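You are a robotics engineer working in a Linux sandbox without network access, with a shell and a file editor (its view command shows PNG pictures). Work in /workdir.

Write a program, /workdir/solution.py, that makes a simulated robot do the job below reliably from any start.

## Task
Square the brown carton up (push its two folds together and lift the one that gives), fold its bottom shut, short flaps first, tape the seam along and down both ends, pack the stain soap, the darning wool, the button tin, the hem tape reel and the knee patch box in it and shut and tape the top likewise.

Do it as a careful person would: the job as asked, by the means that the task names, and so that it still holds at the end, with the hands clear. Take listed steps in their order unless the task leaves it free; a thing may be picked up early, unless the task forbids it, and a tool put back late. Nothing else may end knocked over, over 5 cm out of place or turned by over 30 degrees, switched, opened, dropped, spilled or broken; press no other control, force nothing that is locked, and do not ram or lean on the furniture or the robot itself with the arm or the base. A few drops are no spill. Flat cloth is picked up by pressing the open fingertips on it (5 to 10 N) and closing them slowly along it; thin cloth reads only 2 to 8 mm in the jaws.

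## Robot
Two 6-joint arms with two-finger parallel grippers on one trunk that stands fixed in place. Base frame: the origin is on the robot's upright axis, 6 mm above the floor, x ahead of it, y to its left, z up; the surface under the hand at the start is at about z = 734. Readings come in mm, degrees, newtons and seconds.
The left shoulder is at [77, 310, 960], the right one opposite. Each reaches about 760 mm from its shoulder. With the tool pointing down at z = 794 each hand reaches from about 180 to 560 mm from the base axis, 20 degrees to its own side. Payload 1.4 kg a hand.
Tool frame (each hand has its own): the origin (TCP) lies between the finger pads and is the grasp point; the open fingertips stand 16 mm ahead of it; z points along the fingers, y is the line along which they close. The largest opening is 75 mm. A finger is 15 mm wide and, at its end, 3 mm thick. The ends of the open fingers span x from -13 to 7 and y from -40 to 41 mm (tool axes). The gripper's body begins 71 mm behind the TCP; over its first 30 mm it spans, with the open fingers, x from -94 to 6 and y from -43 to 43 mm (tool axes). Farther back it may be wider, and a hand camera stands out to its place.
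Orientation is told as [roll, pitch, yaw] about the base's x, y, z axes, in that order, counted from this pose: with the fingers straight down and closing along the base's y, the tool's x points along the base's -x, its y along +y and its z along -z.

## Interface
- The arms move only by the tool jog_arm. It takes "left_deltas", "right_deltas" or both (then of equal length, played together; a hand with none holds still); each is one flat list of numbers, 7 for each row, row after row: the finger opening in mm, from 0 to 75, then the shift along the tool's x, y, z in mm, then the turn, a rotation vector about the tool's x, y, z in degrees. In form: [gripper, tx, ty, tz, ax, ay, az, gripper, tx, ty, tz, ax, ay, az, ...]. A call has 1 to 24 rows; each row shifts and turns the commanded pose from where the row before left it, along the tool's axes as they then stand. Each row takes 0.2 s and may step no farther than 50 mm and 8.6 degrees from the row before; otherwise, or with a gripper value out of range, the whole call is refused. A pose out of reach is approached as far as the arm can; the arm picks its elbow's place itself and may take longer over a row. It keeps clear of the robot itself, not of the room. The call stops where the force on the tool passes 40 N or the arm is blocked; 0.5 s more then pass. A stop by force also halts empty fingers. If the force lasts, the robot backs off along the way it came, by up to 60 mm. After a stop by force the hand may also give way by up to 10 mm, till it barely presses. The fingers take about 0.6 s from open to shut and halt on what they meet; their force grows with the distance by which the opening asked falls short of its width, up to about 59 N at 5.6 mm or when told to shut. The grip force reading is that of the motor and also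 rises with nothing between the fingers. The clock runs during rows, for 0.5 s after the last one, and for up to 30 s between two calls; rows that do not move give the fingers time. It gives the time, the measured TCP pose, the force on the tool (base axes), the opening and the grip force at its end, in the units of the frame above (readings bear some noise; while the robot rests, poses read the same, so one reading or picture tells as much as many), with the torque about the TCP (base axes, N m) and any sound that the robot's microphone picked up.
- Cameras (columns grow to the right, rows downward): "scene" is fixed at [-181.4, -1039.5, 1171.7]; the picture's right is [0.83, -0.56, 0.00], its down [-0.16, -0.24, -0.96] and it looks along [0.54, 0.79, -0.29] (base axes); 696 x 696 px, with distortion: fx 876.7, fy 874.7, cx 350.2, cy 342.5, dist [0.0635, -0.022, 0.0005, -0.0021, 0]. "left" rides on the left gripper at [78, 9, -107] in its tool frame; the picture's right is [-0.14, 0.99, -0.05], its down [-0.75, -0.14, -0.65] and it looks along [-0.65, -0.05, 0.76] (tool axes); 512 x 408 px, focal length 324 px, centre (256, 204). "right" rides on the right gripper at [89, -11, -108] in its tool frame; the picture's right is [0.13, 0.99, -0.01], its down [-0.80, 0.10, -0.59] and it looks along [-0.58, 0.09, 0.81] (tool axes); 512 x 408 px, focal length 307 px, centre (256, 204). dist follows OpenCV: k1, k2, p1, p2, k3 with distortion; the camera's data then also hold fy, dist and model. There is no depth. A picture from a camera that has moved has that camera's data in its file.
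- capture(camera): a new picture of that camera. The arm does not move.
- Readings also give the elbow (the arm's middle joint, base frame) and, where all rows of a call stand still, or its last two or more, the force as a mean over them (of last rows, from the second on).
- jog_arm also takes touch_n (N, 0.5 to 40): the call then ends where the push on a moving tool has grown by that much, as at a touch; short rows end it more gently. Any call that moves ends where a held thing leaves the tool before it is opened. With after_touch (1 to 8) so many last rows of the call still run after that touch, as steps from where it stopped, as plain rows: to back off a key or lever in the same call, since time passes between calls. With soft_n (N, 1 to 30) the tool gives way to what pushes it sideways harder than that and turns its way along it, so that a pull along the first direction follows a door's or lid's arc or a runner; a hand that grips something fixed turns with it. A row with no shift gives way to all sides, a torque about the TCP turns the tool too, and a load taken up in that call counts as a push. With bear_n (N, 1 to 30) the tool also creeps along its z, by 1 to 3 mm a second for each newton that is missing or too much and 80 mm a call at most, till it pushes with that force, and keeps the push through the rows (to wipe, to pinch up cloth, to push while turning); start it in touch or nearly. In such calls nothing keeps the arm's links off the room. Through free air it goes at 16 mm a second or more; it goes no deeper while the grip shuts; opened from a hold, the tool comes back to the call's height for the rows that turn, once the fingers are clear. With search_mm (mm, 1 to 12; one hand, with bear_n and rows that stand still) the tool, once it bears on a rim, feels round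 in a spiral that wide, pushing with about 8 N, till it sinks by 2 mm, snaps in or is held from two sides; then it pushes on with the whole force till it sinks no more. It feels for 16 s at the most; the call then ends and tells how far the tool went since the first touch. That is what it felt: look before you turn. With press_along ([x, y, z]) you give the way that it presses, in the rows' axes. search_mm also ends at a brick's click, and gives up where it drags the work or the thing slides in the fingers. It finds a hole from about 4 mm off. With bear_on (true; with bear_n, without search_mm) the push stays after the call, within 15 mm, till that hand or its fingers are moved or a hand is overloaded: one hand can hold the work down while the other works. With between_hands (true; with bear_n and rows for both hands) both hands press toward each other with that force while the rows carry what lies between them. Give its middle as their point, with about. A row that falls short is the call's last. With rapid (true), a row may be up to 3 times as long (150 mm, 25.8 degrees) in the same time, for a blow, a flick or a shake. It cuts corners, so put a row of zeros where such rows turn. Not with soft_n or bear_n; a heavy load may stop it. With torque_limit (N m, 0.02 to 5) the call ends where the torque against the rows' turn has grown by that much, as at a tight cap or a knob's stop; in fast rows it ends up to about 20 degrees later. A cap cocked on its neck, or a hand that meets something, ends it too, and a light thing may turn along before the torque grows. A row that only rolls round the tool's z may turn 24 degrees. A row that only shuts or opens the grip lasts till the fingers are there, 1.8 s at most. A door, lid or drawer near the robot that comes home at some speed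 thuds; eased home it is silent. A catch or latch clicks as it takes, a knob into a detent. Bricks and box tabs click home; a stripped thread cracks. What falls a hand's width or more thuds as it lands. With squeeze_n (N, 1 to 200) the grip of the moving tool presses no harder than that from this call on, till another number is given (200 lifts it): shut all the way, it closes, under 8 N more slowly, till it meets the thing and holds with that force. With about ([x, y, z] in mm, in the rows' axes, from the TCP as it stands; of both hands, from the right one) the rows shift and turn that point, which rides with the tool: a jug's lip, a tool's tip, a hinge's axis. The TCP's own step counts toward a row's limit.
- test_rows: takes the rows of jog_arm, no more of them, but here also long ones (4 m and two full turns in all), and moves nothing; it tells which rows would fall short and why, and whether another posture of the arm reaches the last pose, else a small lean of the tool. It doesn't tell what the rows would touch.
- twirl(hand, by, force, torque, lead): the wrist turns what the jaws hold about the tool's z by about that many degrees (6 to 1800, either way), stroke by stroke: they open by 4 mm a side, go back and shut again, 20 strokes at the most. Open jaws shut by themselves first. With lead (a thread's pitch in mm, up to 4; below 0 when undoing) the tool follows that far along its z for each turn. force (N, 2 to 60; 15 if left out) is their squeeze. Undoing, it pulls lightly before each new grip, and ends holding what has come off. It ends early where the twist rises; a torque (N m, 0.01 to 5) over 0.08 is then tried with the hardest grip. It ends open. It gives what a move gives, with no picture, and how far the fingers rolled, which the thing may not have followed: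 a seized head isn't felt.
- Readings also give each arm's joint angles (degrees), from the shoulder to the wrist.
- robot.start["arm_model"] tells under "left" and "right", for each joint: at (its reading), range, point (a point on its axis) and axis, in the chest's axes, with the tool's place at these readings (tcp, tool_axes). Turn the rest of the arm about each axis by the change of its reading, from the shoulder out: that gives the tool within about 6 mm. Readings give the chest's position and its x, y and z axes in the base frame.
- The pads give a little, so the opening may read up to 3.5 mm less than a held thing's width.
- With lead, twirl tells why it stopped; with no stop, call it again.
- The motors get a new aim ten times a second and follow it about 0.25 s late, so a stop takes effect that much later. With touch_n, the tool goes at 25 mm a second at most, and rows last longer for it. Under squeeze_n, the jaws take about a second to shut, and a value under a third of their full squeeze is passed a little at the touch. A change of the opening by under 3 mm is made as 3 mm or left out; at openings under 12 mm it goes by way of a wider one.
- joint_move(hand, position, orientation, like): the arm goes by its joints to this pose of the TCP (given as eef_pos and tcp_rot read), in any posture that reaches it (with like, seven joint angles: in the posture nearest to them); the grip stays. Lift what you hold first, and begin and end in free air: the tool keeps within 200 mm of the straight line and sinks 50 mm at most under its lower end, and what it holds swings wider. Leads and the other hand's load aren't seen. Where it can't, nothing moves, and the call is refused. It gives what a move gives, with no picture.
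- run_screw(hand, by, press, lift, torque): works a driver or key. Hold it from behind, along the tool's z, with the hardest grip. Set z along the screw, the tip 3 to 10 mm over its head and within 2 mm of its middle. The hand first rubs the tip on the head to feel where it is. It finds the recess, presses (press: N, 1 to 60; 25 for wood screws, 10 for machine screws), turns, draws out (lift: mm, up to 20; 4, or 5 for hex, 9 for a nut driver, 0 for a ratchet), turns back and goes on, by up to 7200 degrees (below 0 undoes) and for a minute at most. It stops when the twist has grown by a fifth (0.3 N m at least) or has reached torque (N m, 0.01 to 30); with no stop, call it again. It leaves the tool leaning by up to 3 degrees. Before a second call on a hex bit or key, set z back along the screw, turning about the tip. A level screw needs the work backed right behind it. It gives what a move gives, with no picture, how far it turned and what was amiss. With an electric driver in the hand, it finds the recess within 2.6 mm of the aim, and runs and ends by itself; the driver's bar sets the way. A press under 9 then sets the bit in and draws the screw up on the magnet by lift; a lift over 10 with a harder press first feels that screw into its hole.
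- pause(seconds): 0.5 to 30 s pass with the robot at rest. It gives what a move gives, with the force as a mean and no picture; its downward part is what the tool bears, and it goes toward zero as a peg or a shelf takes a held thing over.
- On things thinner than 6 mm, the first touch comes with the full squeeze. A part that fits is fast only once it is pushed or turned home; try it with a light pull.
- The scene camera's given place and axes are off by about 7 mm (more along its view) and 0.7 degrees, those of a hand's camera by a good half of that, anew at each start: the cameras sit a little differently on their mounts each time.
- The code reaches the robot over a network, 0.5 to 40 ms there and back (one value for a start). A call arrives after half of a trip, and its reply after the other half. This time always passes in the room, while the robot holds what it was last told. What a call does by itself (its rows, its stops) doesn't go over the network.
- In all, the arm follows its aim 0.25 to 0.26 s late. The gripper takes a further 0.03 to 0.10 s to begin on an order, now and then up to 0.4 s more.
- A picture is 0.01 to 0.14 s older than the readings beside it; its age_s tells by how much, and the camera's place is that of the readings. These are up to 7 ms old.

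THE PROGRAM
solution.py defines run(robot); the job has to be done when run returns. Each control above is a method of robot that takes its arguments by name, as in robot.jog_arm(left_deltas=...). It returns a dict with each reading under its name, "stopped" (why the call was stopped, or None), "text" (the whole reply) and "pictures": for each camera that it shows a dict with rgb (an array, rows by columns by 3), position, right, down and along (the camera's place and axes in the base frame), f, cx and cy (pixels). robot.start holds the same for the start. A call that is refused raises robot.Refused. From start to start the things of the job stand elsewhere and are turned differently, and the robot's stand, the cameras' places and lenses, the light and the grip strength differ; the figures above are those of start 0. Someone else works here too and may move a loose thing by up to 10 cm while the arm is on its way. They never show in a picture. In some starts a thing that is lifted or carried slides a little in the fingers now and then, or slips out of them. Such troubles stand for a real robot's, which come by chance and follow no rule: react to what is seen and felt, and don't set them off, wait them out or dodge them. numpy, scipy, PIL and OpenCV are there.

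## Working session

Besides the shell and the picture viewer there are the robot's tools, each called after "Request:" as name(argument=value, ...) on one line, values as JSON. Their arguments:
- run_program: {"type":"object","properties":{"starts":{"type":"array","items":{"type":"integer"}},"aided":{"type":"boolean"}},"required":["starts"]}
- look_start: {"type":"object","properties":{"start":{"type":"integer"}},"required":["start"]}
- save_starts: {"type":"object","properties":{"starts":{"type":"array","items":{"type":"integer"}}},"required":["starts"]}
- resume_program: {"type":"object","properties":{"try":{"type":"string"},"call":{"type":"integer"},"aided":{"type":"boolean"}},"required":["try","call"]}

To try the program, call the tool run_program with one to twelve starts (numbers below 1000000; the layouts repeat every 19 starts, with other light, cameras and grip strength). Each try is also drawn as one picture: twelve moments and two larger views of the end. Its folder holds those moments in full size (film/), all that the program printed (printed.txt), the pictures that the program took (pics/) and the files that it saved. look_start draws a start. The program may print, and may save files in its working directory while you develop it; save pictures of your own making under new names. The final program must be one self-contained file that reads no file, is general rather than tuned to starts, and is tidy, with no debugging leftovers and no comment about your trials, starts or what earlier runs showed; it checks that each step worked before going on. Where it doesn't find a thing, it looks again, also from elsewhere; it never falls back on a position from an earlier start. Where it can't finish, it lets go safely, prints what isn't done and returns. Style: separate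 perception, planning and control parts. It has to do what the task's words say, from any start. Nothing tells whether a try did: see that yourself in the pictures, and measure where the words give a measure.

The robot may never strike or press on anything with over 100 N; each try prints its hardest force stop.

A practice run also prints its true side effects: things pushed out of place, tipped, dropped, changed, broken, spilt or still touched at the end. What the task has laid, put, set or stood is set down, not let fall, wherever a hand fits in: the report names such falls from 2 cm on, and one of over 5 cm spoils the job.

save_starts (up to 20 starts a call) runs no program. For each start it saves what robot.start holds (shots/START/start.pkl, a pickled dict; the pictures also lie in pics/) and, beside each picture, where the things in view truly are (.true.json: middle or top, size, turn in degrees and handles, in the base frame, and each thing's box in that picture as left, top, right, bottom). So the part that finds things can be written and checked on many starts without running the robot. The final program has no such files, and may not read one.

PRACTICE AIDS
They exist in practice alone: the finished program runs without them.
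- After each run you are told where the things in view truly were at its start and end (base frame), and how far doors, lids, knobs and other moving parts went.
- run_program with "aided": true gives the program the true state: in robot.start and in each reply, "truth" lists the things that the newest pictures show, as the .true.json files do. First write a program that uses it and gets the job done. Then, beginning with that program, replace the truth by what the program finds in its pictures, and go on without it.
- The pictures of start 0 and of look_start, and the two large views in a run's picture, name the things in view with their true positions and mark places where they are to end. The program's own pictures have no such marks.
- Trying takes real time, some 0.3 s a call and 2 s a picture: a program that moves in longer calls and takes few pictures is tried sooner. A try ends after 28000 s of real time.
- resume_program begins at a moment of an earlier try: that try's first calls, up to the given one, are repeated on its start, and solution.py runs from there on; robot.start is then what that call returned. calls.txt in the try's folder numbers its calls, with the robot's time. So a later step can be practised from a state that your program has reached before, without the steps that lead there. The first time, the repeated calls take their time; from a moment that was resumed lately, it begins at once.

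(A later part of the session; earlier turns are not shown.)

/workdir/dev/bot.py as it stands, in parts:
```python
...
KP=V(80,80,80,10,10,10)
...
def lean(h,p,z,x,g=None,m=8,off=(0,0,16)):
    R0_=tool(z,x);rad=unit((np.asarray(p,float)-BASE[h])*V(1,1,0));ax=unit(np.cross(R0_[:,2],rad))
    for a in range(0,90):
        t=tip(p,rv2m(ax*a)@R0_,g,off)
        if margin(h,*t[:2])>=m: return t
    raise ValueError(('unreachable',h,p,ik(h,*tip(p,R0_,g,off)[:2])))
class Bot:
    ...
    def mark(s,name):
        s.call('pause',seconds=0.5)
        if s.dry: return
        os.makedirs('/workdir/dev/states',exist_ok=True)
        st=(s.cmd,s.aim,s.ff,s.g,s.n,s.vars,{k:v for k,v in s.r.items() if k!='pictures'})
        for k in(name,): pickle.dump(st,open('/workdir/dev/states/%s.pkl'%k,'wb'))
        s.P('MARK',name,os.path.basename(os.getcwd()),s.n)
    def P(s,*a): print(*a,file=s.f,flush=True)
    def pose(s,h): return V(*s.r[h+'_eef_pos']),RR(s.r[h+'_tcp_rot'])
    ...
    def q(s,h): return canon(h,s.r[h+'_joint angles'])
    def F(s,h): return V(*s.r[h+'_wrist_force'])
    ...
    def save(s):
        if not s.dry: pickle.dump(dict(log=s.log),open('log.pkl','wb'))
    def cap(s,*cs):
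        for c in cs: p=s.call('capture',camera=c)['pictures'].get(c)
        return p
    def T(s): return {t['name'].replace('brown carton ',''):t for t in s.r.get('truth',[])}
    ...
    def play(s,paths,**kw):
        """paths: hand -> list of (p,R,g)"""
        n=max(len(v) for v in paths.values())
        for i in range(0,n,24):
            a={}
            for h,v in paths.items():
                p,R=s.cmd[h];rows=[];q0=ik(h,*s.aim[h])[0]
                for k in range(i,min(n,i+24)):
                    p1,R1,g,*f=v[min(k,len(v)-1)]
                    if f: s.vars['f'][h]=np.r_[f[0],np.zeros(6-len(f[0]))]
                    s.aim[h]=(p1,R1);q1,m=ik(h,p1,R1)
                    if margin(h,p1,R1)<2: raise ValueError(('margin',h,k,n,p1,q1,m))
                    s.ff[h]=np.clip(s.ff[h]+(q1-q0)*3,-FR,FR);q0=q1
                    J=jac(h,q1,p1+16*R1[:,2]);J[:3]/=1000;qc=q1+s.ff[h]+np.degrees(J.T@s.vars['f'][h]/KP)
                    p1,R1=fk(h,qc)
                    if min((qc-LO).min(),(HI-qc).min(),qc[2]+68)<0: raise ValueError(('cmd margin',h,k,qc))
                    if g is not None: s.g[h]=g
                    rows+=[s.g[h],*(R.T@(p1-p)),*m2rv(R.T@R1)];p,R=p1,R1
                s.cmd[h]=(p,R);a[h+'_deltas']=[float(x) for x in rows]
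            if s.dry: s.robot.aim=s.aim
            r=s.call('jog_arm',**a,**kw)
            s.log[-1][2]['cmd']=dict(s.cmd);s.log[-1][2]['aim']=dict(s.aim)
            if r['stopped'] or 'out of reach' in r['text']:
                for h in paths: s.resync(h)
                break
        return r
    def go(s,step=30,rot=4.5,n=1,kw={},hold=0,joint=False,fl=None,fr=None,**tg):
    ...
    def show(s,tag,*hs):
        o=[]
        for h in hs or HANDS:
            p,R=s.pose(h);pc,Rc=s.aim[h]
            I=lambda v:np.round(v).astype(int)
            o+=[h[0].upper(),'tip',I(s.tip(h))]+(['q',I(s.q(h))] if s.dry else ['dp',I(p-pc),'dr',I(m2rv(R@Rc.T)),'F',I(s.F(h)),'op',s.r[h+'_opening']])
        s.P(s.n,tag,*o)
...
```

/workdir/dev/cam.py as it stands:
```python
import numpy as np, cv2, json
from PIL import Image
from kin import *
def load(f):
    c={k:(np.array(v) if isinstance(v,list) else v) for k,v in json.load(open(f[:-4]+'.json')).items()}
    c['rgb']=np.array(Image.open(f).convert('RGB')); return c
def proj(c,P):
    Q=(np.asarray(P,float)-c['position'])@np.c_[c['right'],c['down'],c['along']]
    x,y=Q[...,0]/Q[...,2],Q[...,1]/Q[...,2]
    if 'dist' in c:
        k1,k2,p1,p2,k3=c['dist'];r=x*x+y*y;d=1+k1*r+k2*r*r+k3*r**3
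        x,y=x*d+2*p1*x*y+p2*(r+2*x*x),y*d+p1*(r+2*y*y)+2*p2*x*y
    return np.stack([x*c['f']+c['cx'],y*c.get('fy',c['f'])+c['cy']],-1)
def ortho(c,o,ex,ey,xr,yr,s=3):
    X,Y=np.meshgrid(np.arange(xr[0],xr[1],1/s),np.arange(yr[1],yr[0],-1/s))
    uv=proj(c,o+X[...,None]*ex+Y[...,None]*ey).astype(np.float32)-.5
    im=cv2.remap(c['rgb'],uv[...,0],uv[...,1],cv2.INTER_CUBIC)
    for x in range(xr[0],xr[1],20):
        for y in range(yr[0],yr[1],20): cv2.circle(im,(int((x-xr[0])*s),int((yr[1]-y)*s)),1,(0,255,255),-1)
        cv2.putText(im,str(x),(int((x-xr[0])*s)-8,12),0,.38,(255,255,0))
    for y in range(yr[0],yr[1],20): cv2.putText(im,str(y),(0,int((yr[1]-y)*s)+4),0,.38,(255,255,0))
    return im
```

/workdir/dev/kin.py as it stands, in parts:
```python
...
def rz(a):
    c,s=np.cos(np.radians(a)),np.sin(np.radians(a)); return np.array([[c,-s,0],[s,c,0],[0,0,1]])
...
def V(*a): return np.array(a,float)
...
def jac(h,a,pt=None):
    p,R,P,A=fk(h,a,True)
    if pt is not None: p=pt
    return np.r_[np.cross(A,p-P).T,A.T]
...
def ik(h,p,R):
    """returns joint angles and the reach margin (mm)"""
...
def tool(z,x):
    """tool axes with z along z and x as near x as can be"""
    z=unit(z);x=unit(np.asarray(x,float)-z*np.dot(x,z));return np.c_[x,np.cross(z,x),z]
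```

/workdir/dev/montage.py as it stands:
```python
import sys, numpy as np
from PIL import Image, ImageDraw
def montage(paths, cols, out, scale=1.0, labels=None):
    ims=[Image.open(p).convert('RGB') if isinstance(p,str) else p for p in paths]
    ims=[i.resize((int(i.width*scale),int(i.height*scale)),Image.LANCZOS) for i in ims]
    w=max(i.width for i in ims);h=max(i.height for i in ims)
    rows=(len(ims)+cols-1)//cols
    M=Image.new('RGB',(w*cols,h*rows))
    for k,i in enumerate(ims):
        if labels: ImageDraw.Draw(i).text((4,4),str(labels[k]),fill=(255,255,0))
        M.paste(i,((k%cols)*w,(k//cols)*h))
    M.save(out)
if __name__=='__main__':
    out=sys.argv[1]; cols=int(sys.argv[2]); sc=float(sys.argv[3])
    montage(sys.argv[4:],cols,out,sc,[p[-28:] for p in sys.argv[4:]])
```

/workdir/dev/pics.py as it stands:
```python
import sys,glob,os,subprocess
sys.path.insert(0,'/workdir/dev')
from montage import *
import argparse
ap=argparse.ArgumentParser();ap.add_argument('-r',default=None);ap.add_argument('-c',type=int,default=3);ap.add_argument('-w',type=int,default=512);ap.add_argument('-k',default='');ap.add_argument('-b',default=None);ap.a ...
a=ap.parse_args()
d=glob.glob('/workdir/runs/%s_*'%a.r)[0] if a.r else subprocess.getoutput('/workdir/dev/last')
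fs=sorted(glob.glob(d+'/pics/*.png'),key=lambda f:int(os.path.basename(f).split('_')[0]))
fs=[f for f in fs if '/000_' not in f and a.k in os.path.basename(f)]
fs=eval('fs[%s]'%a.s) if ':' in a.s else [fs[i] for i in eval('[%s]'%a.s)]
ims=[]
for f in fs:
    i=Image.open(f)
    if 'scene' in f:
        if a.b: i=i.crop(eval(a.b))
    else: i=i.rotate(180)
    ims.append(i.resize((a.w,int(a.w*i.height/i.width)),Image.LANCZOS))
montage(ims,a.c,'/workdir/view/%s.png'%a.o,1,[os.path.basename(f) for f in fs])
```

Request:
resume_program(try="008_start7", call=33, aided=true)

```text
start 7: the program ran to its end; ended at 84 s after 11 calls; force stops 0; side effects: none; picture: runs/010_start7/film.png
truly, at the start (base frame, mm): brown carton middle [497.0, -123.0, 749.0], turned -88.0 degrees; stain soap middle [374.0, 167.0, 768.0], turned 13.0 degrees; brown carton inside top [452.0, -125.0, 826.0], turned -88.0 degrees; darning wool middle [472.0, 114.0, 774.0], turned 96.0 degrees; button tin middle [396.0, 86.0, 767.0], turned 166.0 degrees; hem tape reel middle [459.0, 180.0, 768.0], turned -138.0 degrees; knee patch box middle [573.0, 154.0, 765.0], turned 73.0 degrees; brown carton left bottom flap middle [411.0, -91.0, 756.0], turned to 0.0 degrees (shut 90.0, open 0.0); brown carton front bottom flap middle [408.0, -126.0, 749.0], turned to 0.0 degrees (shut 90.0, open 0.0); brown carton left wall middle [495.0, -88.0, 756.0], turned to 2.0 degrees (shut 90.0, open 0.0); brown carton back bottom flap middle [413.0, -276.0, 759.0], turned to 0.0 degrees (shut 90.0, open 0.0); brown carton right bottom flap middle [418.0, -311.0, 752.0], turned to -0.0 degrees (shut 90.0, open 0.0); brown carton back wall middle [502.0, -273.0, 759.0], turned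 to 178.0 degrees (shut 90.0, open 0.0); brown carton left top flap middle [580.0, -85.0, 756.0], turned to 0.0 degrees (shut 90.0, open 0.0); brown carton front top flap middle [585.0, -120.0, 749.0], turned to 0.0 degrees (shut 90.0, open 0.0); brown carton right wall middle [503.0, -308.0, 752.0], turned to 2.0 degrees (shut 90.0, open 0.0)
truly, at the end (base frame, mm): brown carton middle [460.0, -185.0, 749.0], turned -90.0 degrees; stain soap middle [374.0, 167.0, 768.0], turned 13.0 degrees; darning wool middle [472.0, 114.0, 774.0], turned 96.0 degrees; button tin middle [396.0, 86.0, 767.0], turned 166.0 degrees; hem tape reel middle [459.0, 180.0, 768.0], turned -138.0 degrees; red tape gun middle [508.0, -522.0, 777.0], turned -21.0 degrees; goods board middle [474.0, 135.0, 751.0], turned -74.0 degrees; brown carton left bottom flap middle [375.0, -83.0, 826.0], turned to 0.0 degrees (shut 90.0, open 0.0); brown carton right top flap middle [545.0, -306.0, 825.0], turned to 0.2 degrees (shut 90.0, open 0.0); brown carton left wall middle [460.0, -83.0, 826.0], turned to 82.7 degrees (shut 90.0, open 0.0); brown carton right wall middle [460.0, -307.0, 826.0], turned to 82.7 degrees (shut 90.0, open 0.0); brown carton left top flap middle [545.0, -84.0, 826.0], turned to 1.4 degrees (shut 90.0, open 0.0); brown carton right bottom flap middle [375.0, -307.0, 825.0], turned to -0.4 degrees (shut 90.0, open 0.0); brown carton back bottom flap middle [371.0, -205.0, 902.0], turned to 0.2 degrees (shut 90.0, open 0.0); brown carton back top flap middle [549.0, -204.0, 902.0], turned to 0.3 degrees (shut 90.0, open 0.0); brown carton front bottom flap middle [371.0, -186.0, 750.0], turned to 1.2 degrees (shut 90.0, open 0.0)
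truly, parts that move: brown carton left bottom flap turns from 90 (shut) to 0 (open) degrees: 0 at the start, 0 to 0 on the way, 0 at the end; brown carton front bottom flap turns from 90 (shut) to 0 (open) degrees: 0 at the start, 0 to 1.2 on the way, 1.2 at the end; brown carton left wall turns from 90 (shut) to 0 (open) degrees: 2 at the start, 2 to 82.7 on the way, 82.7 at the end; brown carton back bottom flap turns from 90 (shut) to 0 (open) degrees: 0 at the start, 0 to 0.2 on the way, 0.2 at the end; brown carton right bottom flap turns from 90 (shut) to 0 (open) degrees: -0 at the start, -0.4 to -0 on the way, -0.4 at the end; brown carton back wall turns from 90 (shut) to 0 (open) degrees: 178 at the start, 97.3 to 178 on the way, 97.3 at the end; brown carton left top flap turns from 90 (shut) to 0 (open) degrees: 0 at the start, 0 to 1.4 on the way, 1.4 at the end; brown carton front top flap turns from 90 (shut) to 0 (open) degrees: 0 at the start, 0 to 1.1 on the way, 1.1 at the end
```

```bash
cd /workdir; cut -c1-200 $(dev/last)/log.txt; python3 - <<'E'
import sys,glob,subprocess; sys.path.insert(0,'dev')
from cam import *; from montage import *
d=subprocess.getoutput('dev/last')
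fs=sorted(glob.glob(d+'/pics/*right.png'))[-5:]
G=rz(-21)
ims=[Image.fromarray(ortho(load(f),V(508,-522,804),G[:,0],G[:,1],(-180,180),(-100,100),2.2)) for f in fs[:2]]
ims+=[Image.fromarray(ortho(load(f),V(508,-522,804),G[:,0],G[:,1],(40,200),(-80,20),4.9)) for f in fs[2:4]]
ims+=[Image.open(f).rotate(180).resize((615,490)) for f in fs[3:]]
montage(ims,2,'view/a.png')
E
```

```text
resumed 64.0 64.0 [-0.1 -0.1  0. ]
35  R tip [ 408 -483  907] dp [ 3 -1  0] dr [0 0 0] F [-7  4 -2] op 74.9
37  R tip [ 491 -516  891] dp [ 2 -1  4] dr [0 0 0] F [-10   4  -1] op 74.9
39  R tip [ 618 -596  846] dp [-1  1 -1] dr [0 1 0] F [1 0 2] op 74.9
41  R tip [ 621 -580  838] dp [ -4  -2 -13] dr [0 2 0] F [ 7 -4 -1] op 74.9
44  R tip [ 612 -616  857] dp [ 0 -1  5] dr [0 0 0] F [-7  6  0] op 74.9
{'name': 'red tape gun', 'centre': [508.0, -522.0, 777.0], 'size': [307.0, 125.0, 58.0], 'yaw': -21.0, 'tilt': 0, 'foot_top_z': [748.0, 806.0], 'handles': [[414.0, -505.0, 777.0]]}
```

View /workdir/view/a.png

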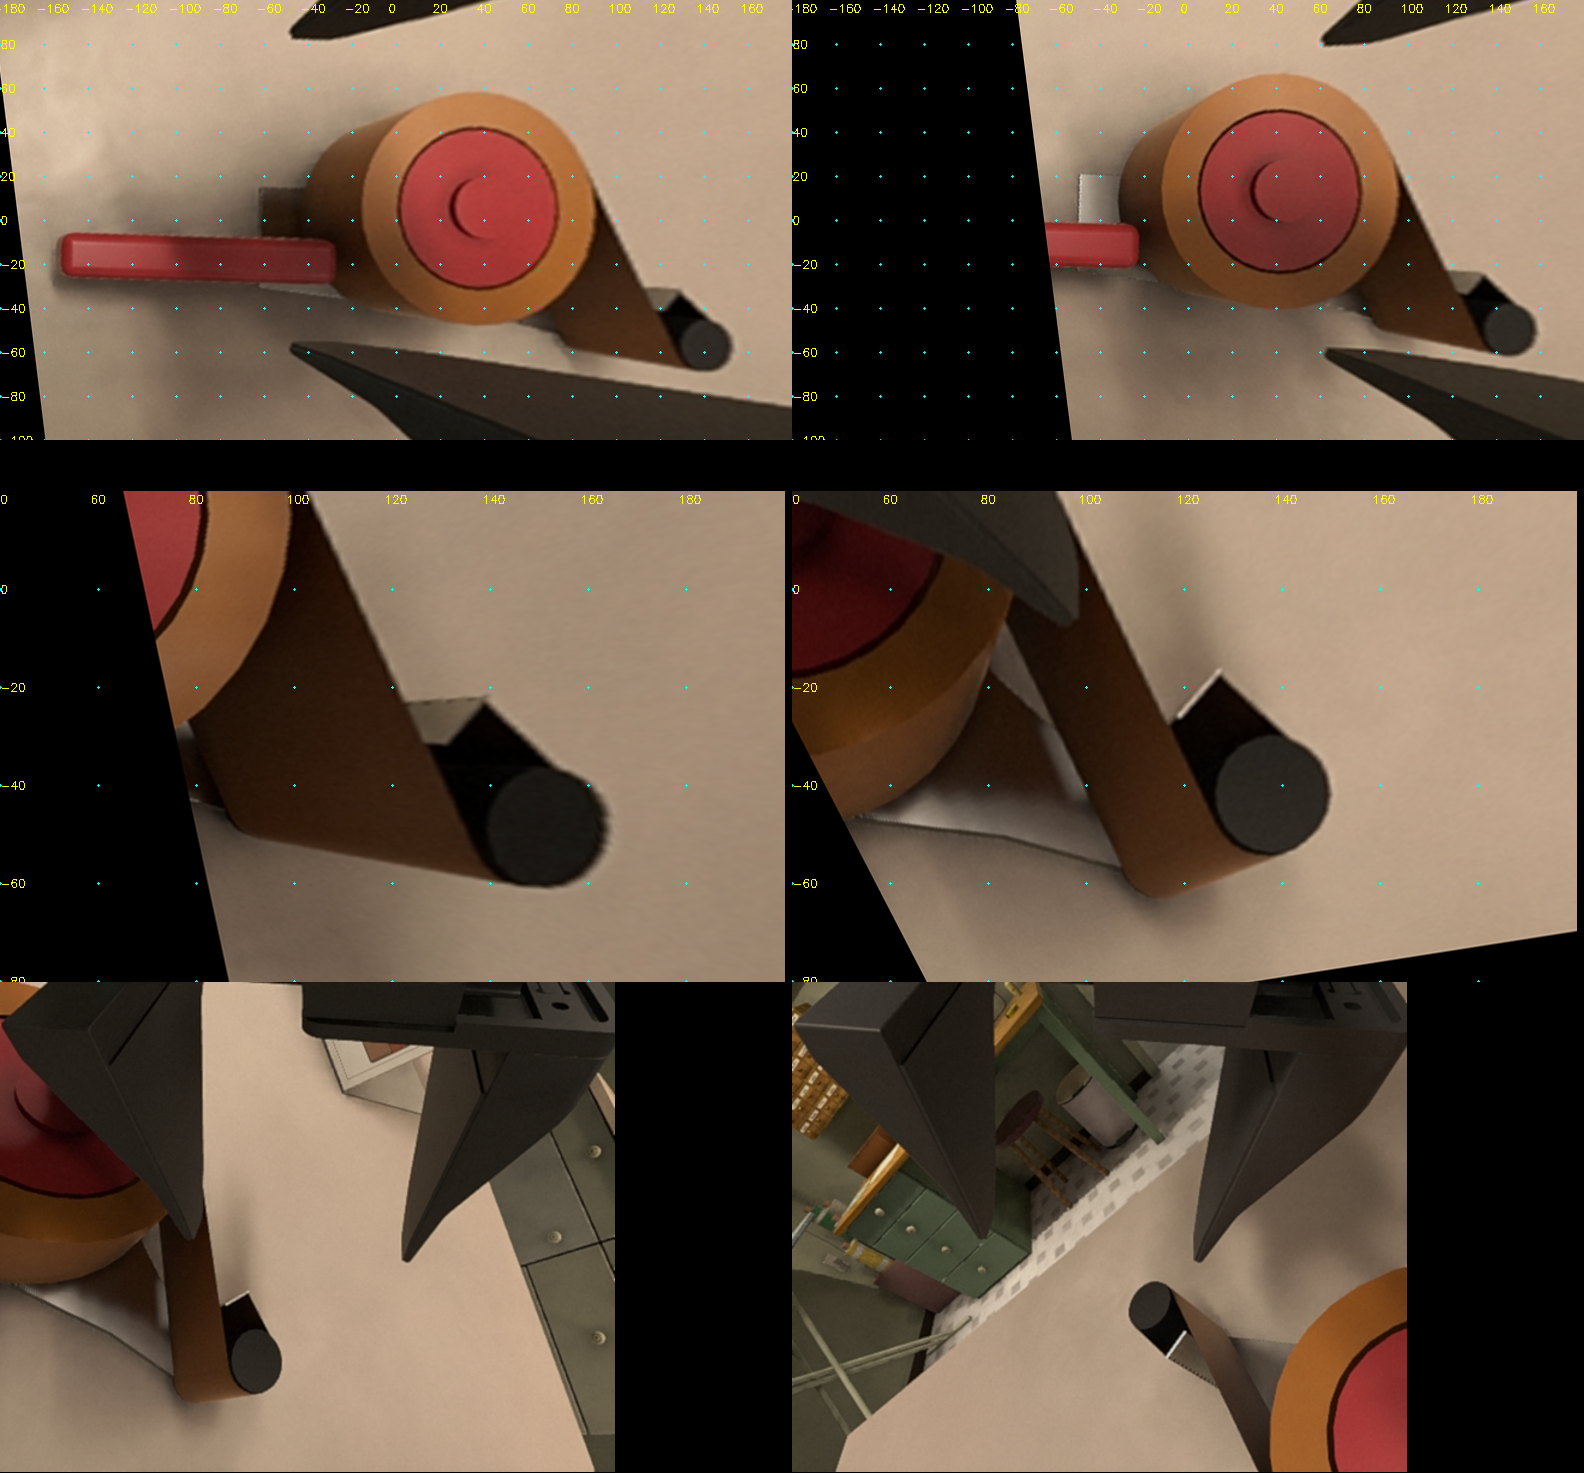

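```bash
cd /workdir
cat > dev/e6.py <<'E'
from bot import *
X=V(1,0,0);Y=V(0,1,0)
cs=lambda a:(np.cos(np.radians(a)),np.sin(np.radians(a)))
ROLLER=V(141.5,-50.5,0)
def grasp(t,x=-55,z=-5): return V(x,-17.2,z),tool(V(cs(t)[1],0,-cs(t)[0]),-X)
def gunpose(roller,d,beta,gr):
    xg=-Z*cs(beta)[0]-d*cs(beta)[1]; yg=-d*cs(beta)[0]+Z*cs(beta)[1]; G=np.c_[xg,yg,np.cross(xg,yg)]
    return (roller+G@(gr[0]-ROLLER),G@gr[1],None)
def run(robot):
    b=Bot(robot)
    c=V(508,-522,777);G=rz(-21);gr=grasp(45)
    p=c+G@gr[0];R=G@gr[1]
    def gun(tag):
        b.show(tag,'right'); t=b.T().get('red tape gun')
        if t: b.P('     ',t['centre'],t['yaw'],t['tilt'],t['handles'],'in tool',b.pose('right')[1].T@(t['centre']-b.pose('right')[0]),b.pose('right')[1].T@(t['handles'][0]-b.pose('right')[0]),b.r['right_moment'])
    b.go(right=(p+90*Z,R,60),left=lean('left',V(470,-120,850),V(.4,-.8,-1),-X,0),joint=True);
    b.go(right=(p,R,60),left=lean('left',V(470,-120,758),V(.4,-.8,-1),-X,0),step=10,hold=2,fl=-8*Z); b.cap('right'); gun('at')
    b.go(right=(p,R,0),hold=3); gun('shut'); b.cap('right')
    b.go(right=(p+100*Z,R,0),step=10,hold=3); gun('up'); b.cap('right','scene')
    d=-X
    b.go(right=gunpose(V(570,-270,860),d,35,gr),joint=True,hold=3,rot=3); gun('over'); b.cap('right','scene')
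    b.mark('gunover')
    b.save()
E
dev/use e6; python3 dev/bot.py e6 7 | tail -6 | cut -c1-200
```

```text
3 at R tip [ 461 -522  761] q [-31  33  35 -23   7  -7]
4 shut R tip [ 461 -522  761] q [-31  33  35 -23   7  -7]
6 up R tip [ 461 -522  861] q [-31  17  30  -2   7  -7]
10 over R tip [ 491 -254 1031] q [-17  22  -3  53  53  67]
```

Request:
run_program(starts=[7], aided=true)

```text
start 7: the program ran to its end; ended at 22 s after 13 calls; force stops 0; side effects: parcel left bottom is still touched; parcel gun is still touched; picture: runs/011_start7/film.png
truly, at the start (base frame, mm): brown carton middle [497.0, -123.0, 749.0], turned -88.0 degrees; stain soap middle [374.0, 167.0, 768.0], turned 13.0 degrees; brown carton inside top [452.0, -125.0, 826.0], turned -88.0 degrees; darning wool middle [472.0, 114.0, 774.0], turned 96.0 degrees; button tin middle [396.0, 86.0, 767.0], turned 166.0 degrees; hem tape reel middle [459.0, 180.0, 768.0], turned -138.0 degrees; knee patch box middle [573.0, 154.0, 765.0], turned 73.0 degrees; brown carton left bottom flap middle [411.0, -91.0, 756.0], turned to 0.0 degrees (shut 90.0, open 0.0); brown carton front bottom flap middle [408.0, -126.0, 749.0], turned to 0.0 degrees (shut 90.0, open 0.0); brown carton left wall middle [495.0, -88.0, 756.0], turned to 2.0 degrees (shut 90.0, open 0.0); brown carton back bottom flap middle [413.0, -276.0, 759.0], turned to 0.0 degrees (shut 90.0, open 0.0); brown carton right bottom flap middle [418.0, -311.0, 752.0], turned to -0.0 degrees (shut 90.0, open 0.0); brown carton back wall middle [502.0, -273.0, 759.0], turned to 178.0 degrees (shut 90.0, open 0.0); brown carton left top flap middle [580.0, -85.0, 756.0], turned to 0.0 degrees (shut 90.0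, open 0.0); brown carton front top flap middle [585.0, -120.0, 749.0], turned to 0.0 degrees (shut 90.0, open 0.0); brown carton right wall middle [503.0, -308.0, 752.0], turned to 2.0 degrees (shut 90.0, open 0.0)
truly, at the end (base frame, mm): brown carton middle [504.0, -136.0, 749.0], turned -88.0 degrees; stain soap middle [374.0, 167.0, 768.0], turned 13.0 degrees; brown carton inside top [459.0, -138.0, 826.0], turned -88.0 degrees; darning wool middle [472.0, 114.0, 774.0], turned 96.0 degrees; button tin middle [396.0, 86.0, 767.0], turned 166.0 degrees; hem tape reel middle [459.0, 180.0, 768.0], turned -138.0 degrees; knee patch box middle [573.0, 154.0, 765.0], turned 73.0 degrees; brown carton left bottom flap middle [418.0, -104.0, 756.0], turned to 0.3 degrees (shut 90.0, open 0.0); brown carton left wall middle [503.0, -101.0, 756.0], turned to 2.0 degrees (shut 90.0, open 0.0); brown carton front bottom flap middle [415.0, -139.0, 749.0], turned to 0.0 degrees (shut 90.0, open 0.0); red tape gun middle [521.0, -277.0, 973.0], turned -6.0 degrees; brown carton left top flap middle [588.0, -98.0, 756.0], turned to 0.0 degrees (shut 90.0, open 0.0); brown carton front top flap middle [593.0, -133.0, 749.0], turned to 0.0 degrees (shut 90.0, open 0.0); brown carton back bottom flap middle [420.0, -289.0, 759.0], turned to 0.0 degrees (shut 90.0, open 0.0); brown carton back wall middle [509.0, -286.0, 759.0], turned to 178.0 degrees (shut 90.0, open 0.0); brown carton right bottom flap middle [426.0, -324.0, 752.0], turned to -0.0 degrees (shut 90.0, open 0.0)
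truly, parts that move: brown carton left bottom flap turns from 90 (shut) to 0 (open) degrees: 0 at the start, 0 to 0.3 on the way, 0.3 at the end; brown carton front bottom flap turns from 90 (shut) to 0 (open) degrees: 0 at the start, 0 to 0 on the way, 0 at the end; brown carton left wall turns from 90 (shut) to 0 (open) degrees: 2 at the start, 2 to 2 on the way, 2 at the end; brown carton back bottom flap turns from 90 (shut) to 0 (open) degrees: 0 at the start, 0 to 0 on the way, 0 at the end; brown carton right bottom flap turns from 90 (shut) to 0 (open) degrees: -0 at the start, -0 to -0 on the way, -0 at the end; brown carton back wall turns from 90 (shut) to 0 (open) degrees: 178 at the start, 178 to 178 on the way, 178 at the end; brown carton left top flap turns from 90 (shut) to 0 (open) degrees: 0 at the start, 0 to 0 on the way, 0 at the end; brown carton front top flap turns from 90 (shut) to 0 (open) degrees: 0 at the start, 0 to 0 on the way, 0 at the end
```

```bash
cd /workdir; cut -c1-200 $(dev/last)/log.txt; python3 dev/pics.py -b 80,130,560,530
```

```text
3 at R tip [ 458 -523  759] dp [-3 -1 -2] dr [0 1 0] F [0 1 3] op 60.2
      [508.0, -522.0, 777.0] -21.0 0 [[414.0, -505.0, 777.0]] in tool [-46.2  19.2  35.5] [ 20.8   0.9 -30. ] [0.05, 0.1, -0.1]
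4 shut R tip [ 458 -522  759] dp [-3  0 -1] dr [0 0 0] F [0 0 6] op 21.8
      [508.0, -522.0, 777.0] -20.0 1 [[414.0, -507.0, 777.0]] in tool [-45.2  18.2  35.9] [ 21.1  -1.6 -29.5] [0.33, 0.18, 0.02]
6 up R tip [ 434 -508  827] dp [-26  14 -32] dr [4 7 0] F [ 0  1 -8] op 21.8
      [484.0, -507.0, 835.0] -19.0 7 [[391.0, -493.0, 847.0]] in tool [-41.8  18.5  38. ] [ 23.8  -1.1 -27.6] [0.02, 0.27, -0.03]
10 over R tip [ 485 -259 1004] dp [ -5  -5 -26] dr [-3  5 -1] F [-5  3 -6] op 21.8
      [521.0, -278.0, 972.0] -6.0 87 [[457.0, -273.0, 1043.0]] in tool [-44.2  15.7  37.2] [ 22.1  -4.9 -28.8] [-0.1, 0.15, -0.05]
MARK gunover 011_start7 13
```

View /workdir/view/a.png

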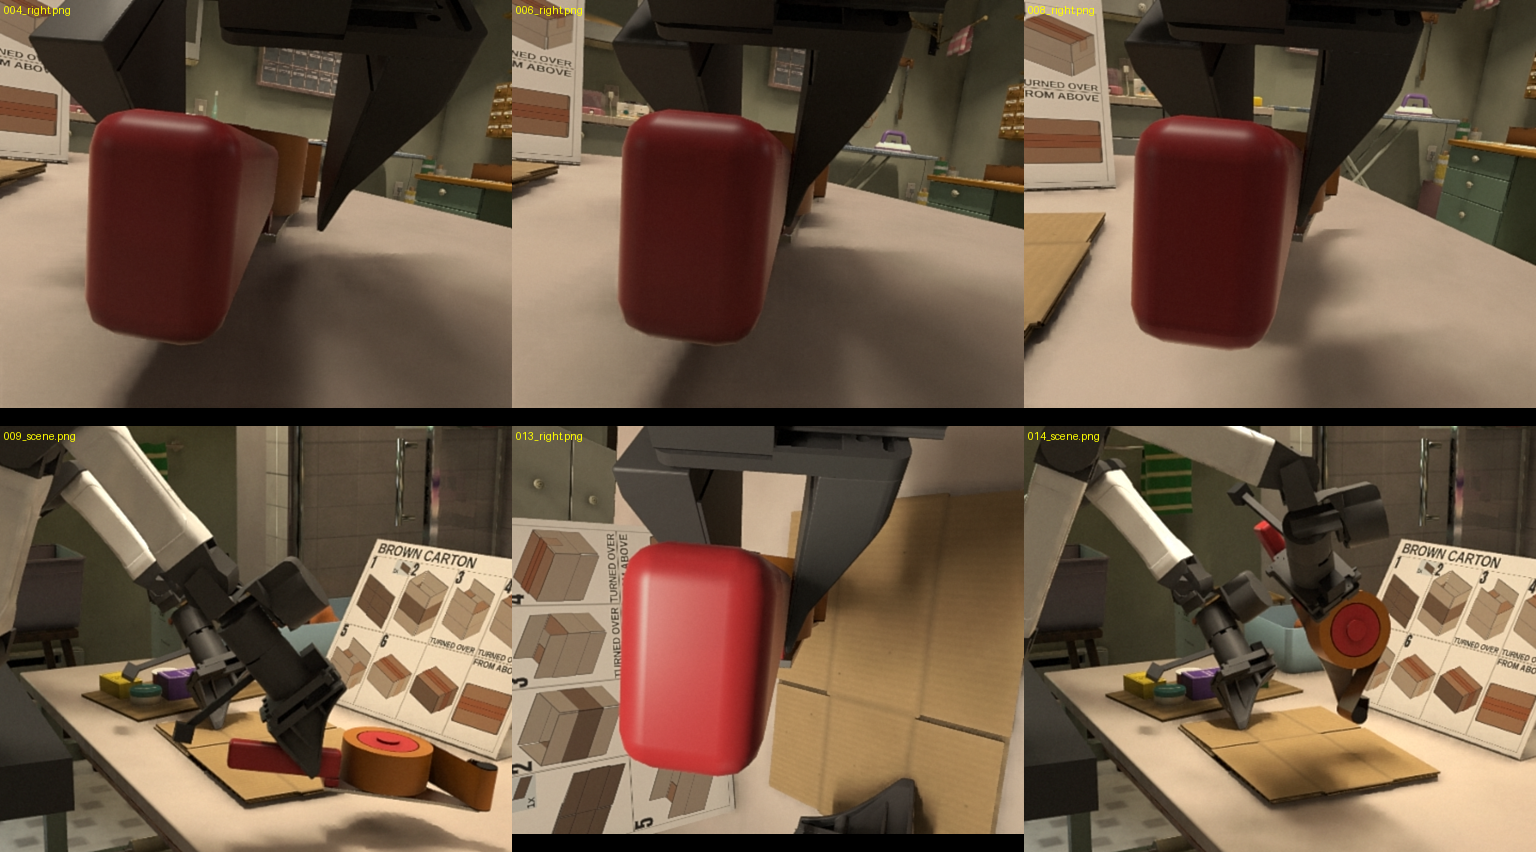

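```bash
cd /workdir; python3 - <<'E'
s=open('/workdir/dev/bot.py').read()
s=s.replace("J=jac(h,q1,p1+16*R1[:,2]);J[:3]/=1000;qc=q1+s.ff[h]+np.degrees(J.T@s.vars['f'][h]/KP)\n",
"""J=jac(h,q1,p1+R1@s.vars.get('pt'+h,V(0,0,16)));J[:3]/=1000;qc=q1+s.ff[h]+np.degrees(J.T@s.vars['f'][h]/KP)
                    if 'load'+h in s.vars:
                        c,w=s.vars['load'+h];w0=s.vars.get('w'+h,0);s.vars['w'+h]=w=w0+np.clip(w-w0,-1,1)
                        qc+=np.degrees(jac(h,q1,p1+R1@c)[2]/1000*w/KP)
""")
open('/workdir/dev/bot.py','w').write(s)
E
cat >> dev/e6.py <<'E'
def roll(robot):
    b=Bot(robot,'gunover');gr=grasp(45);d=-X
    rt=gr[1].T@(ROLLER-gr[0])
    b.vars['loadright']=(gr[1].T@(V(15,-5,-3)-gr[0]),5.0); b.vars['ptright']=rt
    b.cap('scene')
    def gun(tag):
        p,R=b.pose('right');pa,Ra=b.aim['right'];q=b.q('right');J=jac('right',q,p+R@rt);J[:3]/=1000
        b.P(b.n,tag,'roller',p+R@rt,'d',p+R@rt-pa-Ra@rt,'dq',q-ik('right',pa,Ra)[0],'F',b.F('right'),b.T()['inside']['top'])
    b.go(right=gunpose(V(570,-270,800),d,35,gr),step=8,hold=3); gun('over')
    b.go(right=gunpose(V(570,-270,772),d,35,gr),step=4,hold=3); gun('touch')
    b.go(right=(None,),n=4,fr=-4*Z); gun('press')
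    for x in range(550,460,-20):
        b.go(right=gunpose(V(x,-270,772),d,35,gr),step=4,hold=1); gun(x)
    b.cap('scene','left')
    b.mark('rolled')
    b.go(right=(None,),n=4,fr=0*Z)
    for be,z in((20,780),(0,790),(-20,790),(-35,790)):
        b.go(right=gunpose(V(x-10,-270,z),d,be,gr),step=8,hold=1); gun((be,z)); b.cap('scene')
    b.save()
E
dev/use e6 roll; python3 dev/bot.py e6 gunover roll| tail -2 | cut -c1-200
```

```text
22 470 roller [ 470. -270.  772.] d [-0.  0.  0.] dq [0. 0. 0. 0. 0. 0.] F [-6.7  3.2 -6.9] [459.0, -138.0, 826.0]
27 (20, 780) roller [ 460. -270.  780.] d [-0.  0.  0.] dq [0. 0. 0. 0. 0. 0.] F [-6.7  3.2 -6.9] [459.0, -138.0, 826.0]Traceback (most recent call last):
  File "/workdir/dev/bot.py", line 138, in <module>
    import importlib; getattr(importlib.import_module(sys.argv[1]),(sys.argv[3:] or ['run'])[0])(Dry(sys.argv[2]))
                      ~~~~~~~~~~~~~~~~~~~~~~~~~~~~~~~~~~~~~~~~~~~~~~~~~~~~~~~~~~~~~~~~~~~~~~~~~~^^^^^^^^^^^^^^^^^^
  File "/workdir/dev/e6.py", line 41, in roll
    b.go(right=gunpose(V(x-10,-270,z),d,be,gr),step=8,hold=1); gun((be,z)); b.cap('scene')
    ~~~~^^^^^^^^^^^^^^^^^^^^^^^^^^^^^^^^^^^^^^^^^^^^^^^^^^^^^
  File "/workdir/dev/bot.py", line 105, in go
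    return s.play(paths,**kw)
           ~~~~~~^^^^^^^^^^^^
  File "/workdir/dev/bot.py", line 71, in play
    if margin(h,p1,R1)<2: raise ValueError(('margin',h,k,n,p1,q1,m))
                          ^^^^^^^^^^^^^^^^^^^^^^^^^^^^^^^^^^^^^^^^^^
ValueError: ('margin', 'right', 7, 10, array([ 485.6, -265. ,  985.3]), array([-15.1,  43.4, -27.8,  87. ,  43.6,  69. ]), np.float64(45.4186629675163))
```

```bash
cd /workdir; python3 - <<'E'
s=open('/workdir/dev/e6.py').read()
a,b=s.split('def roll')
b=b.replace("d=-X","d=rz(-33)@-X;o=V(535,-350,0)").replace("V(570,-270,800)","o+800*Z").replace("V(570,-270,772)","o+772*Z").replace("range(550,460,-20)","range(20,110,20)").replace("V(x,-270,772)","o+x*d+772*Z").replace("V(x-10,-270,z)","o+(x+10)*d+z*Z")
open('/workdir/dev/e6.py','w').write(a+'def roll'+b)
E
python3 dev/bot.py e6 gunover roll 2>&1| tail -1 | cut -c1-200
```

```text
ValueError: ('margin', 'right', 1, 8, array([ 538. , -346. ,  954.3]), array([-24. ,  54.4, -38.6,  89.5,  48.1, 102.3]), np.float64(27.56127030534708))
```

```bash
cd /workdir; python3 - <<'E'
s=open('/workdir/dev/e6.py').read()
a,b=s.split('def roll')
b=b.replace("d=rz(-33)@-X;o=V(535,-350,0)","d=X;o=V(465,-360,0)").replace("d,35,gr","d,-10,gr").replace("((20,780),(0,790),(-20,790),(-35,790))","((-30,790),(-45,800),(-60,815),(-75,830))").replace("range(20,110,20)","range(20,90,20)").replace("(x+10)*d","(x+(z-772)*2.5)*d")
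b=b.replace("    b.go(right=gunpose(o+800*Z","    b.go(right=gunpose(o+880*Z,d,-10,gr),joint=True,rot=3)\n    b.go(right=gunpose(o+800*Z")
open('/workdir/dev/e6.py','w').write(a+'def roll'+b)
E
python3 dev/bot.py e6 gunover roll 2>&1| tail -1 | cut -c1-200
```

```text
35 (-75, 830) roller [ 690. -360.  830.] d [-0. -0.  0.] dq [ 0.  0.  0.  0. -0.  0.] F [-6.7  3.2 -6.9] [459.0, -138.0, 826.0]
```

Request:
resume_program(try="011_start7", call=13, aided=true)

```text
start 7: the program ran to its end; ended at 59 s after 23 calls; force stops 0; side effects: parcel left bottom is still touched; parcel gun is still touched; picture: runs/012_start7/film.png
truly, at the start (base frame, mm): brown carton middle [497.0, -123.0, 749.0], turned -88.0 degrees; stain soap middle [374.0, 167.0, 768.0], turned 13.0 degrees; brown carton inside top [452.0, -125.0, 826.0], turned -88.0 degrees; darning wool middle [472.0, 114.0, 774.0], turned 96.0 degrees; button tin middle [396.0, 86.0, 767.0], turned 166.0 degrees; hem tape reel middle [459.0, 180.0, 768.0], turned -138.0 degrees; knee patch box middle [573.0, 154.0, 765.0], turned 73.0 degrees; brown carton left bottom flap middle [411.0, -91.0, 756.0], turned to 0.0 degrees (shut 90.0, open 0.0); brown carton front bottom flap middle [408.0, -126.0, 749.0], turned to 0.0 degrees (shut 90.0, open 0.0); brown carton left wall middle [495.0, -88.0, 756.0], turned to 2.0 degrees (shut 90.0, open 0.0); brown carton back bottom flap middle [413.0, -276.0, 759.0], turned to 0.0 degrees (shut 90.0, open 0.0); brown carton right bottom flap middle [418.0, -311.0, 752.0], turned to -0.0 degrees (shut 90.0, open 0.0); brown carton back wall middle [502.0, -273.0, 759.0], turned to 178.0 degrees (shut 90.0, open 0.0); brown carton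 left top flap middle [580.0, -85.0, 756.0], turned to 0.0 degrees (shut 90.0, open 0.0); brown carton front top flap middle [585.0, -120.0, 749.0], turned to 0.0 degrees (shut 90.0, open 0.0); brown carton right wall middle [503.0, -308.0, 752.0], turned to 2.0 degrees (shut 90.0, open 0.0)
truly, at the end (base frame, mm): brown carton middle [505.0, -138.0, 749.0], turned -88.0 degrees; stain soap middle [374.0, 167.0, 768.0], turned 13.0 degrees; brown carton inside top [461.0, -139.0, 826.0], turned -88.0 degrees; darning wool middle [472.0, 114.0, 774.0], turned 96.0 degrees; button tin middle [396.0, 86.0, 767.0], turned 166.0 degrees; brown carton left bottom flap middle [419.0, -106.0, 756.0], turned to 0.3 degrees (shut 90.0, open 0.0); brown carton left wall middle [504.0, -103.0, 756.0], turned to 2.0 degrees (shut 90.0, open 0.0); brown carton front bottom flap middle [416.0, -141.0, 749.0], turned to -0.0 degrees (shut 90.0, open 0.0); red tape gun middle [545.0, -360.0, 833.0], turned 0.0 degrees; brown carton right wall middle [512.0, -323.0, 752.0], turned to 2.0 degrees (shut 90.0, open 0.0); brown carton back wall middle [510.0, -288.0, 759.0], turned to 178.0 degrees (shut 90.0, open 0.0); brown carton right bottom flap middle [427.0, -326.0, 752.0], turned to -0.0 degrees (shut 90.0, open 0.0); brown carton left top flap middle [589.0, -100.0, 756.0], turned to 0.0 degrees (shut 90.0, open 0.0); brown carton back bottom flap middle [422.0, -291.0, 759.0], turned to 0.0 degrees (shut 90.0, open 0.0); brown carton right top flap middle [597.0, -320.0, 752.0], turned to -0.0 degrees (shut 90.0, open 0.0); brown carton back top flap middle [599.0, -285.0, 759.0], turned to 0.0 degrees (shut 90.0, open 0.0)
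truly, parts that move: brown carton left bottom flap turns from 90 (shut) to 0 (open) degrees: 0 at the start, 0 to 0.3 on the way, 0.3 at the end; brown carton front bottom flap turns from 90 (shut) to 0 (open) degrees: 0 at the start, 0 to 0 on the way, -0 at the end; brown carton left wall turns from 90 (shut) to 0 (open) degrees: 2 at the start, 2 to 2 on the way, 2 at the end; brown carton back bottom flap turns from 90 (shut) to 0 (open) degrees: 0 at the start, 0 to 0 on the way, 0 at the end; brown carton right bottom flap turns from 90 (shut) to 0 (open) degrees: -0 at the start, -0 to -0 on the way, -0 at the end; brown carton back wall turns from 90 (shut) to 0 (open) degrees: 178 at the start, 178 to 178 on the way, 178 at the end; brown carton left top flap turns from 90 (shut) to 0 (open) degrees: 0 at the start, 0 to 0 on the way, 0 at the end; brown carton front top flap turns from 90 (shut) to 0 (open) degrees: 0 at the start, 0 to 0 on the way, 0 at the end
```

```bash
cd /workdir; cut -c1-200 $(dev/last)/log.txt; python3 dev/pics.py -b 150,310,450,530
```

```text
resumed 21.6 21.6 [-0.2 -0.1  0. ]
18 over roller [ 465.8 -362.6  803. ] d [ 0.8 -2.6  3. ] dq [-0.1 -0.3  0.   0.  -0.5 -0.1] F [ 0.9  0.  -1.4] [460.0, -139.0, 826.0]
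19 touch roller [ 470.3 -365.3  780.2] d [ 5.3 -5.3  8.2] dq [-0.  -0.3 -0.6  0.2 -1.3 -0.1] F [ 0.1  0.8 -0.3] [460.0, -139.0, 826.0]
20 press roller [ 469.1 -365.6  779. ] d [ 4.1 -5.6  7. ] dq [-0.  -0.2 -0.4  0.1 -1.4 -0.1] F [0.9 0.4 4.1] [460.0, -139.0, 826.0]
21 20 roller [ 489.3 -364.5  779.2] d [ 4.3 -4.5  7.2] dq [ 0.2 -0.5  0.  -0.2 -1.5  0.4] F [-6.1 -1.5  0.4] [460.0, -139.0, 826.0]
22 40 roller [ 506.4 -365.2  779.1] d [ 1.4 -5.2  7.1] dq [ 0.2 -0.9  0.5 -0.1 -1.4  0. ] F [-6.3 -2.1 -0.8] [460.0, -139.0, 826.0]
23 60 roller [ 526.8 -363.9  779.2] d [ 1.8 -3.9  7.2] dq [ 0.3 -0.7  0.5 -0.1 -1.4  0. ] F [-6.  -2.6 -0.9] [460.0, -139.0, 826.0]
24 80 roller [ 545.4 -363.5  779.3] d [ 0.4 -3.5  7.3] dq [ 0.4 -1.   0.9 -0.2 -1.4  0.2] F [-6.3 -2.1 -0.1] [460.0, -139.0, 826.0]
MARK rolled 012_start7 27
29 (-30, 790) roller [ 589.8 -362.8  787.1] d [-0.2 -2.8 -2.9] dq [-0.1  0.8 -0.5  0.4 -0.3  0.5] F [ 6.9  2.  -5.2] [460.0, -139.0, 826.0]
31 (-45, 800) roller [ 612.1 -362.5  795.2] d [-2.9 -2.5 -4.8] dq [ 0.   0.6 -0.1  0.6 -0.3  0.3] F [ 5.3  2.3 -5.6] [461.0, -139.0, 826.0]
33 (-60, 815) roller [ 652.5 -360.7  817.9] d [ 0.  -0.7  2.9] dq [-0.  -0.4 -0.   0.4 -0.2 -0.1] F [ 1.3  0.5 -0.3] [461.0, -139.0, 826.0]
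35 (-75, 830) roller [ 691.  -362.   848.1] d [ 1.  -2.  18.1] dq [ 0.3 -1.  -0.1 -0.8 -1.3  0.2] F [-4.5  0.7  1. ] [461.0, -139.0, 826.0]
```

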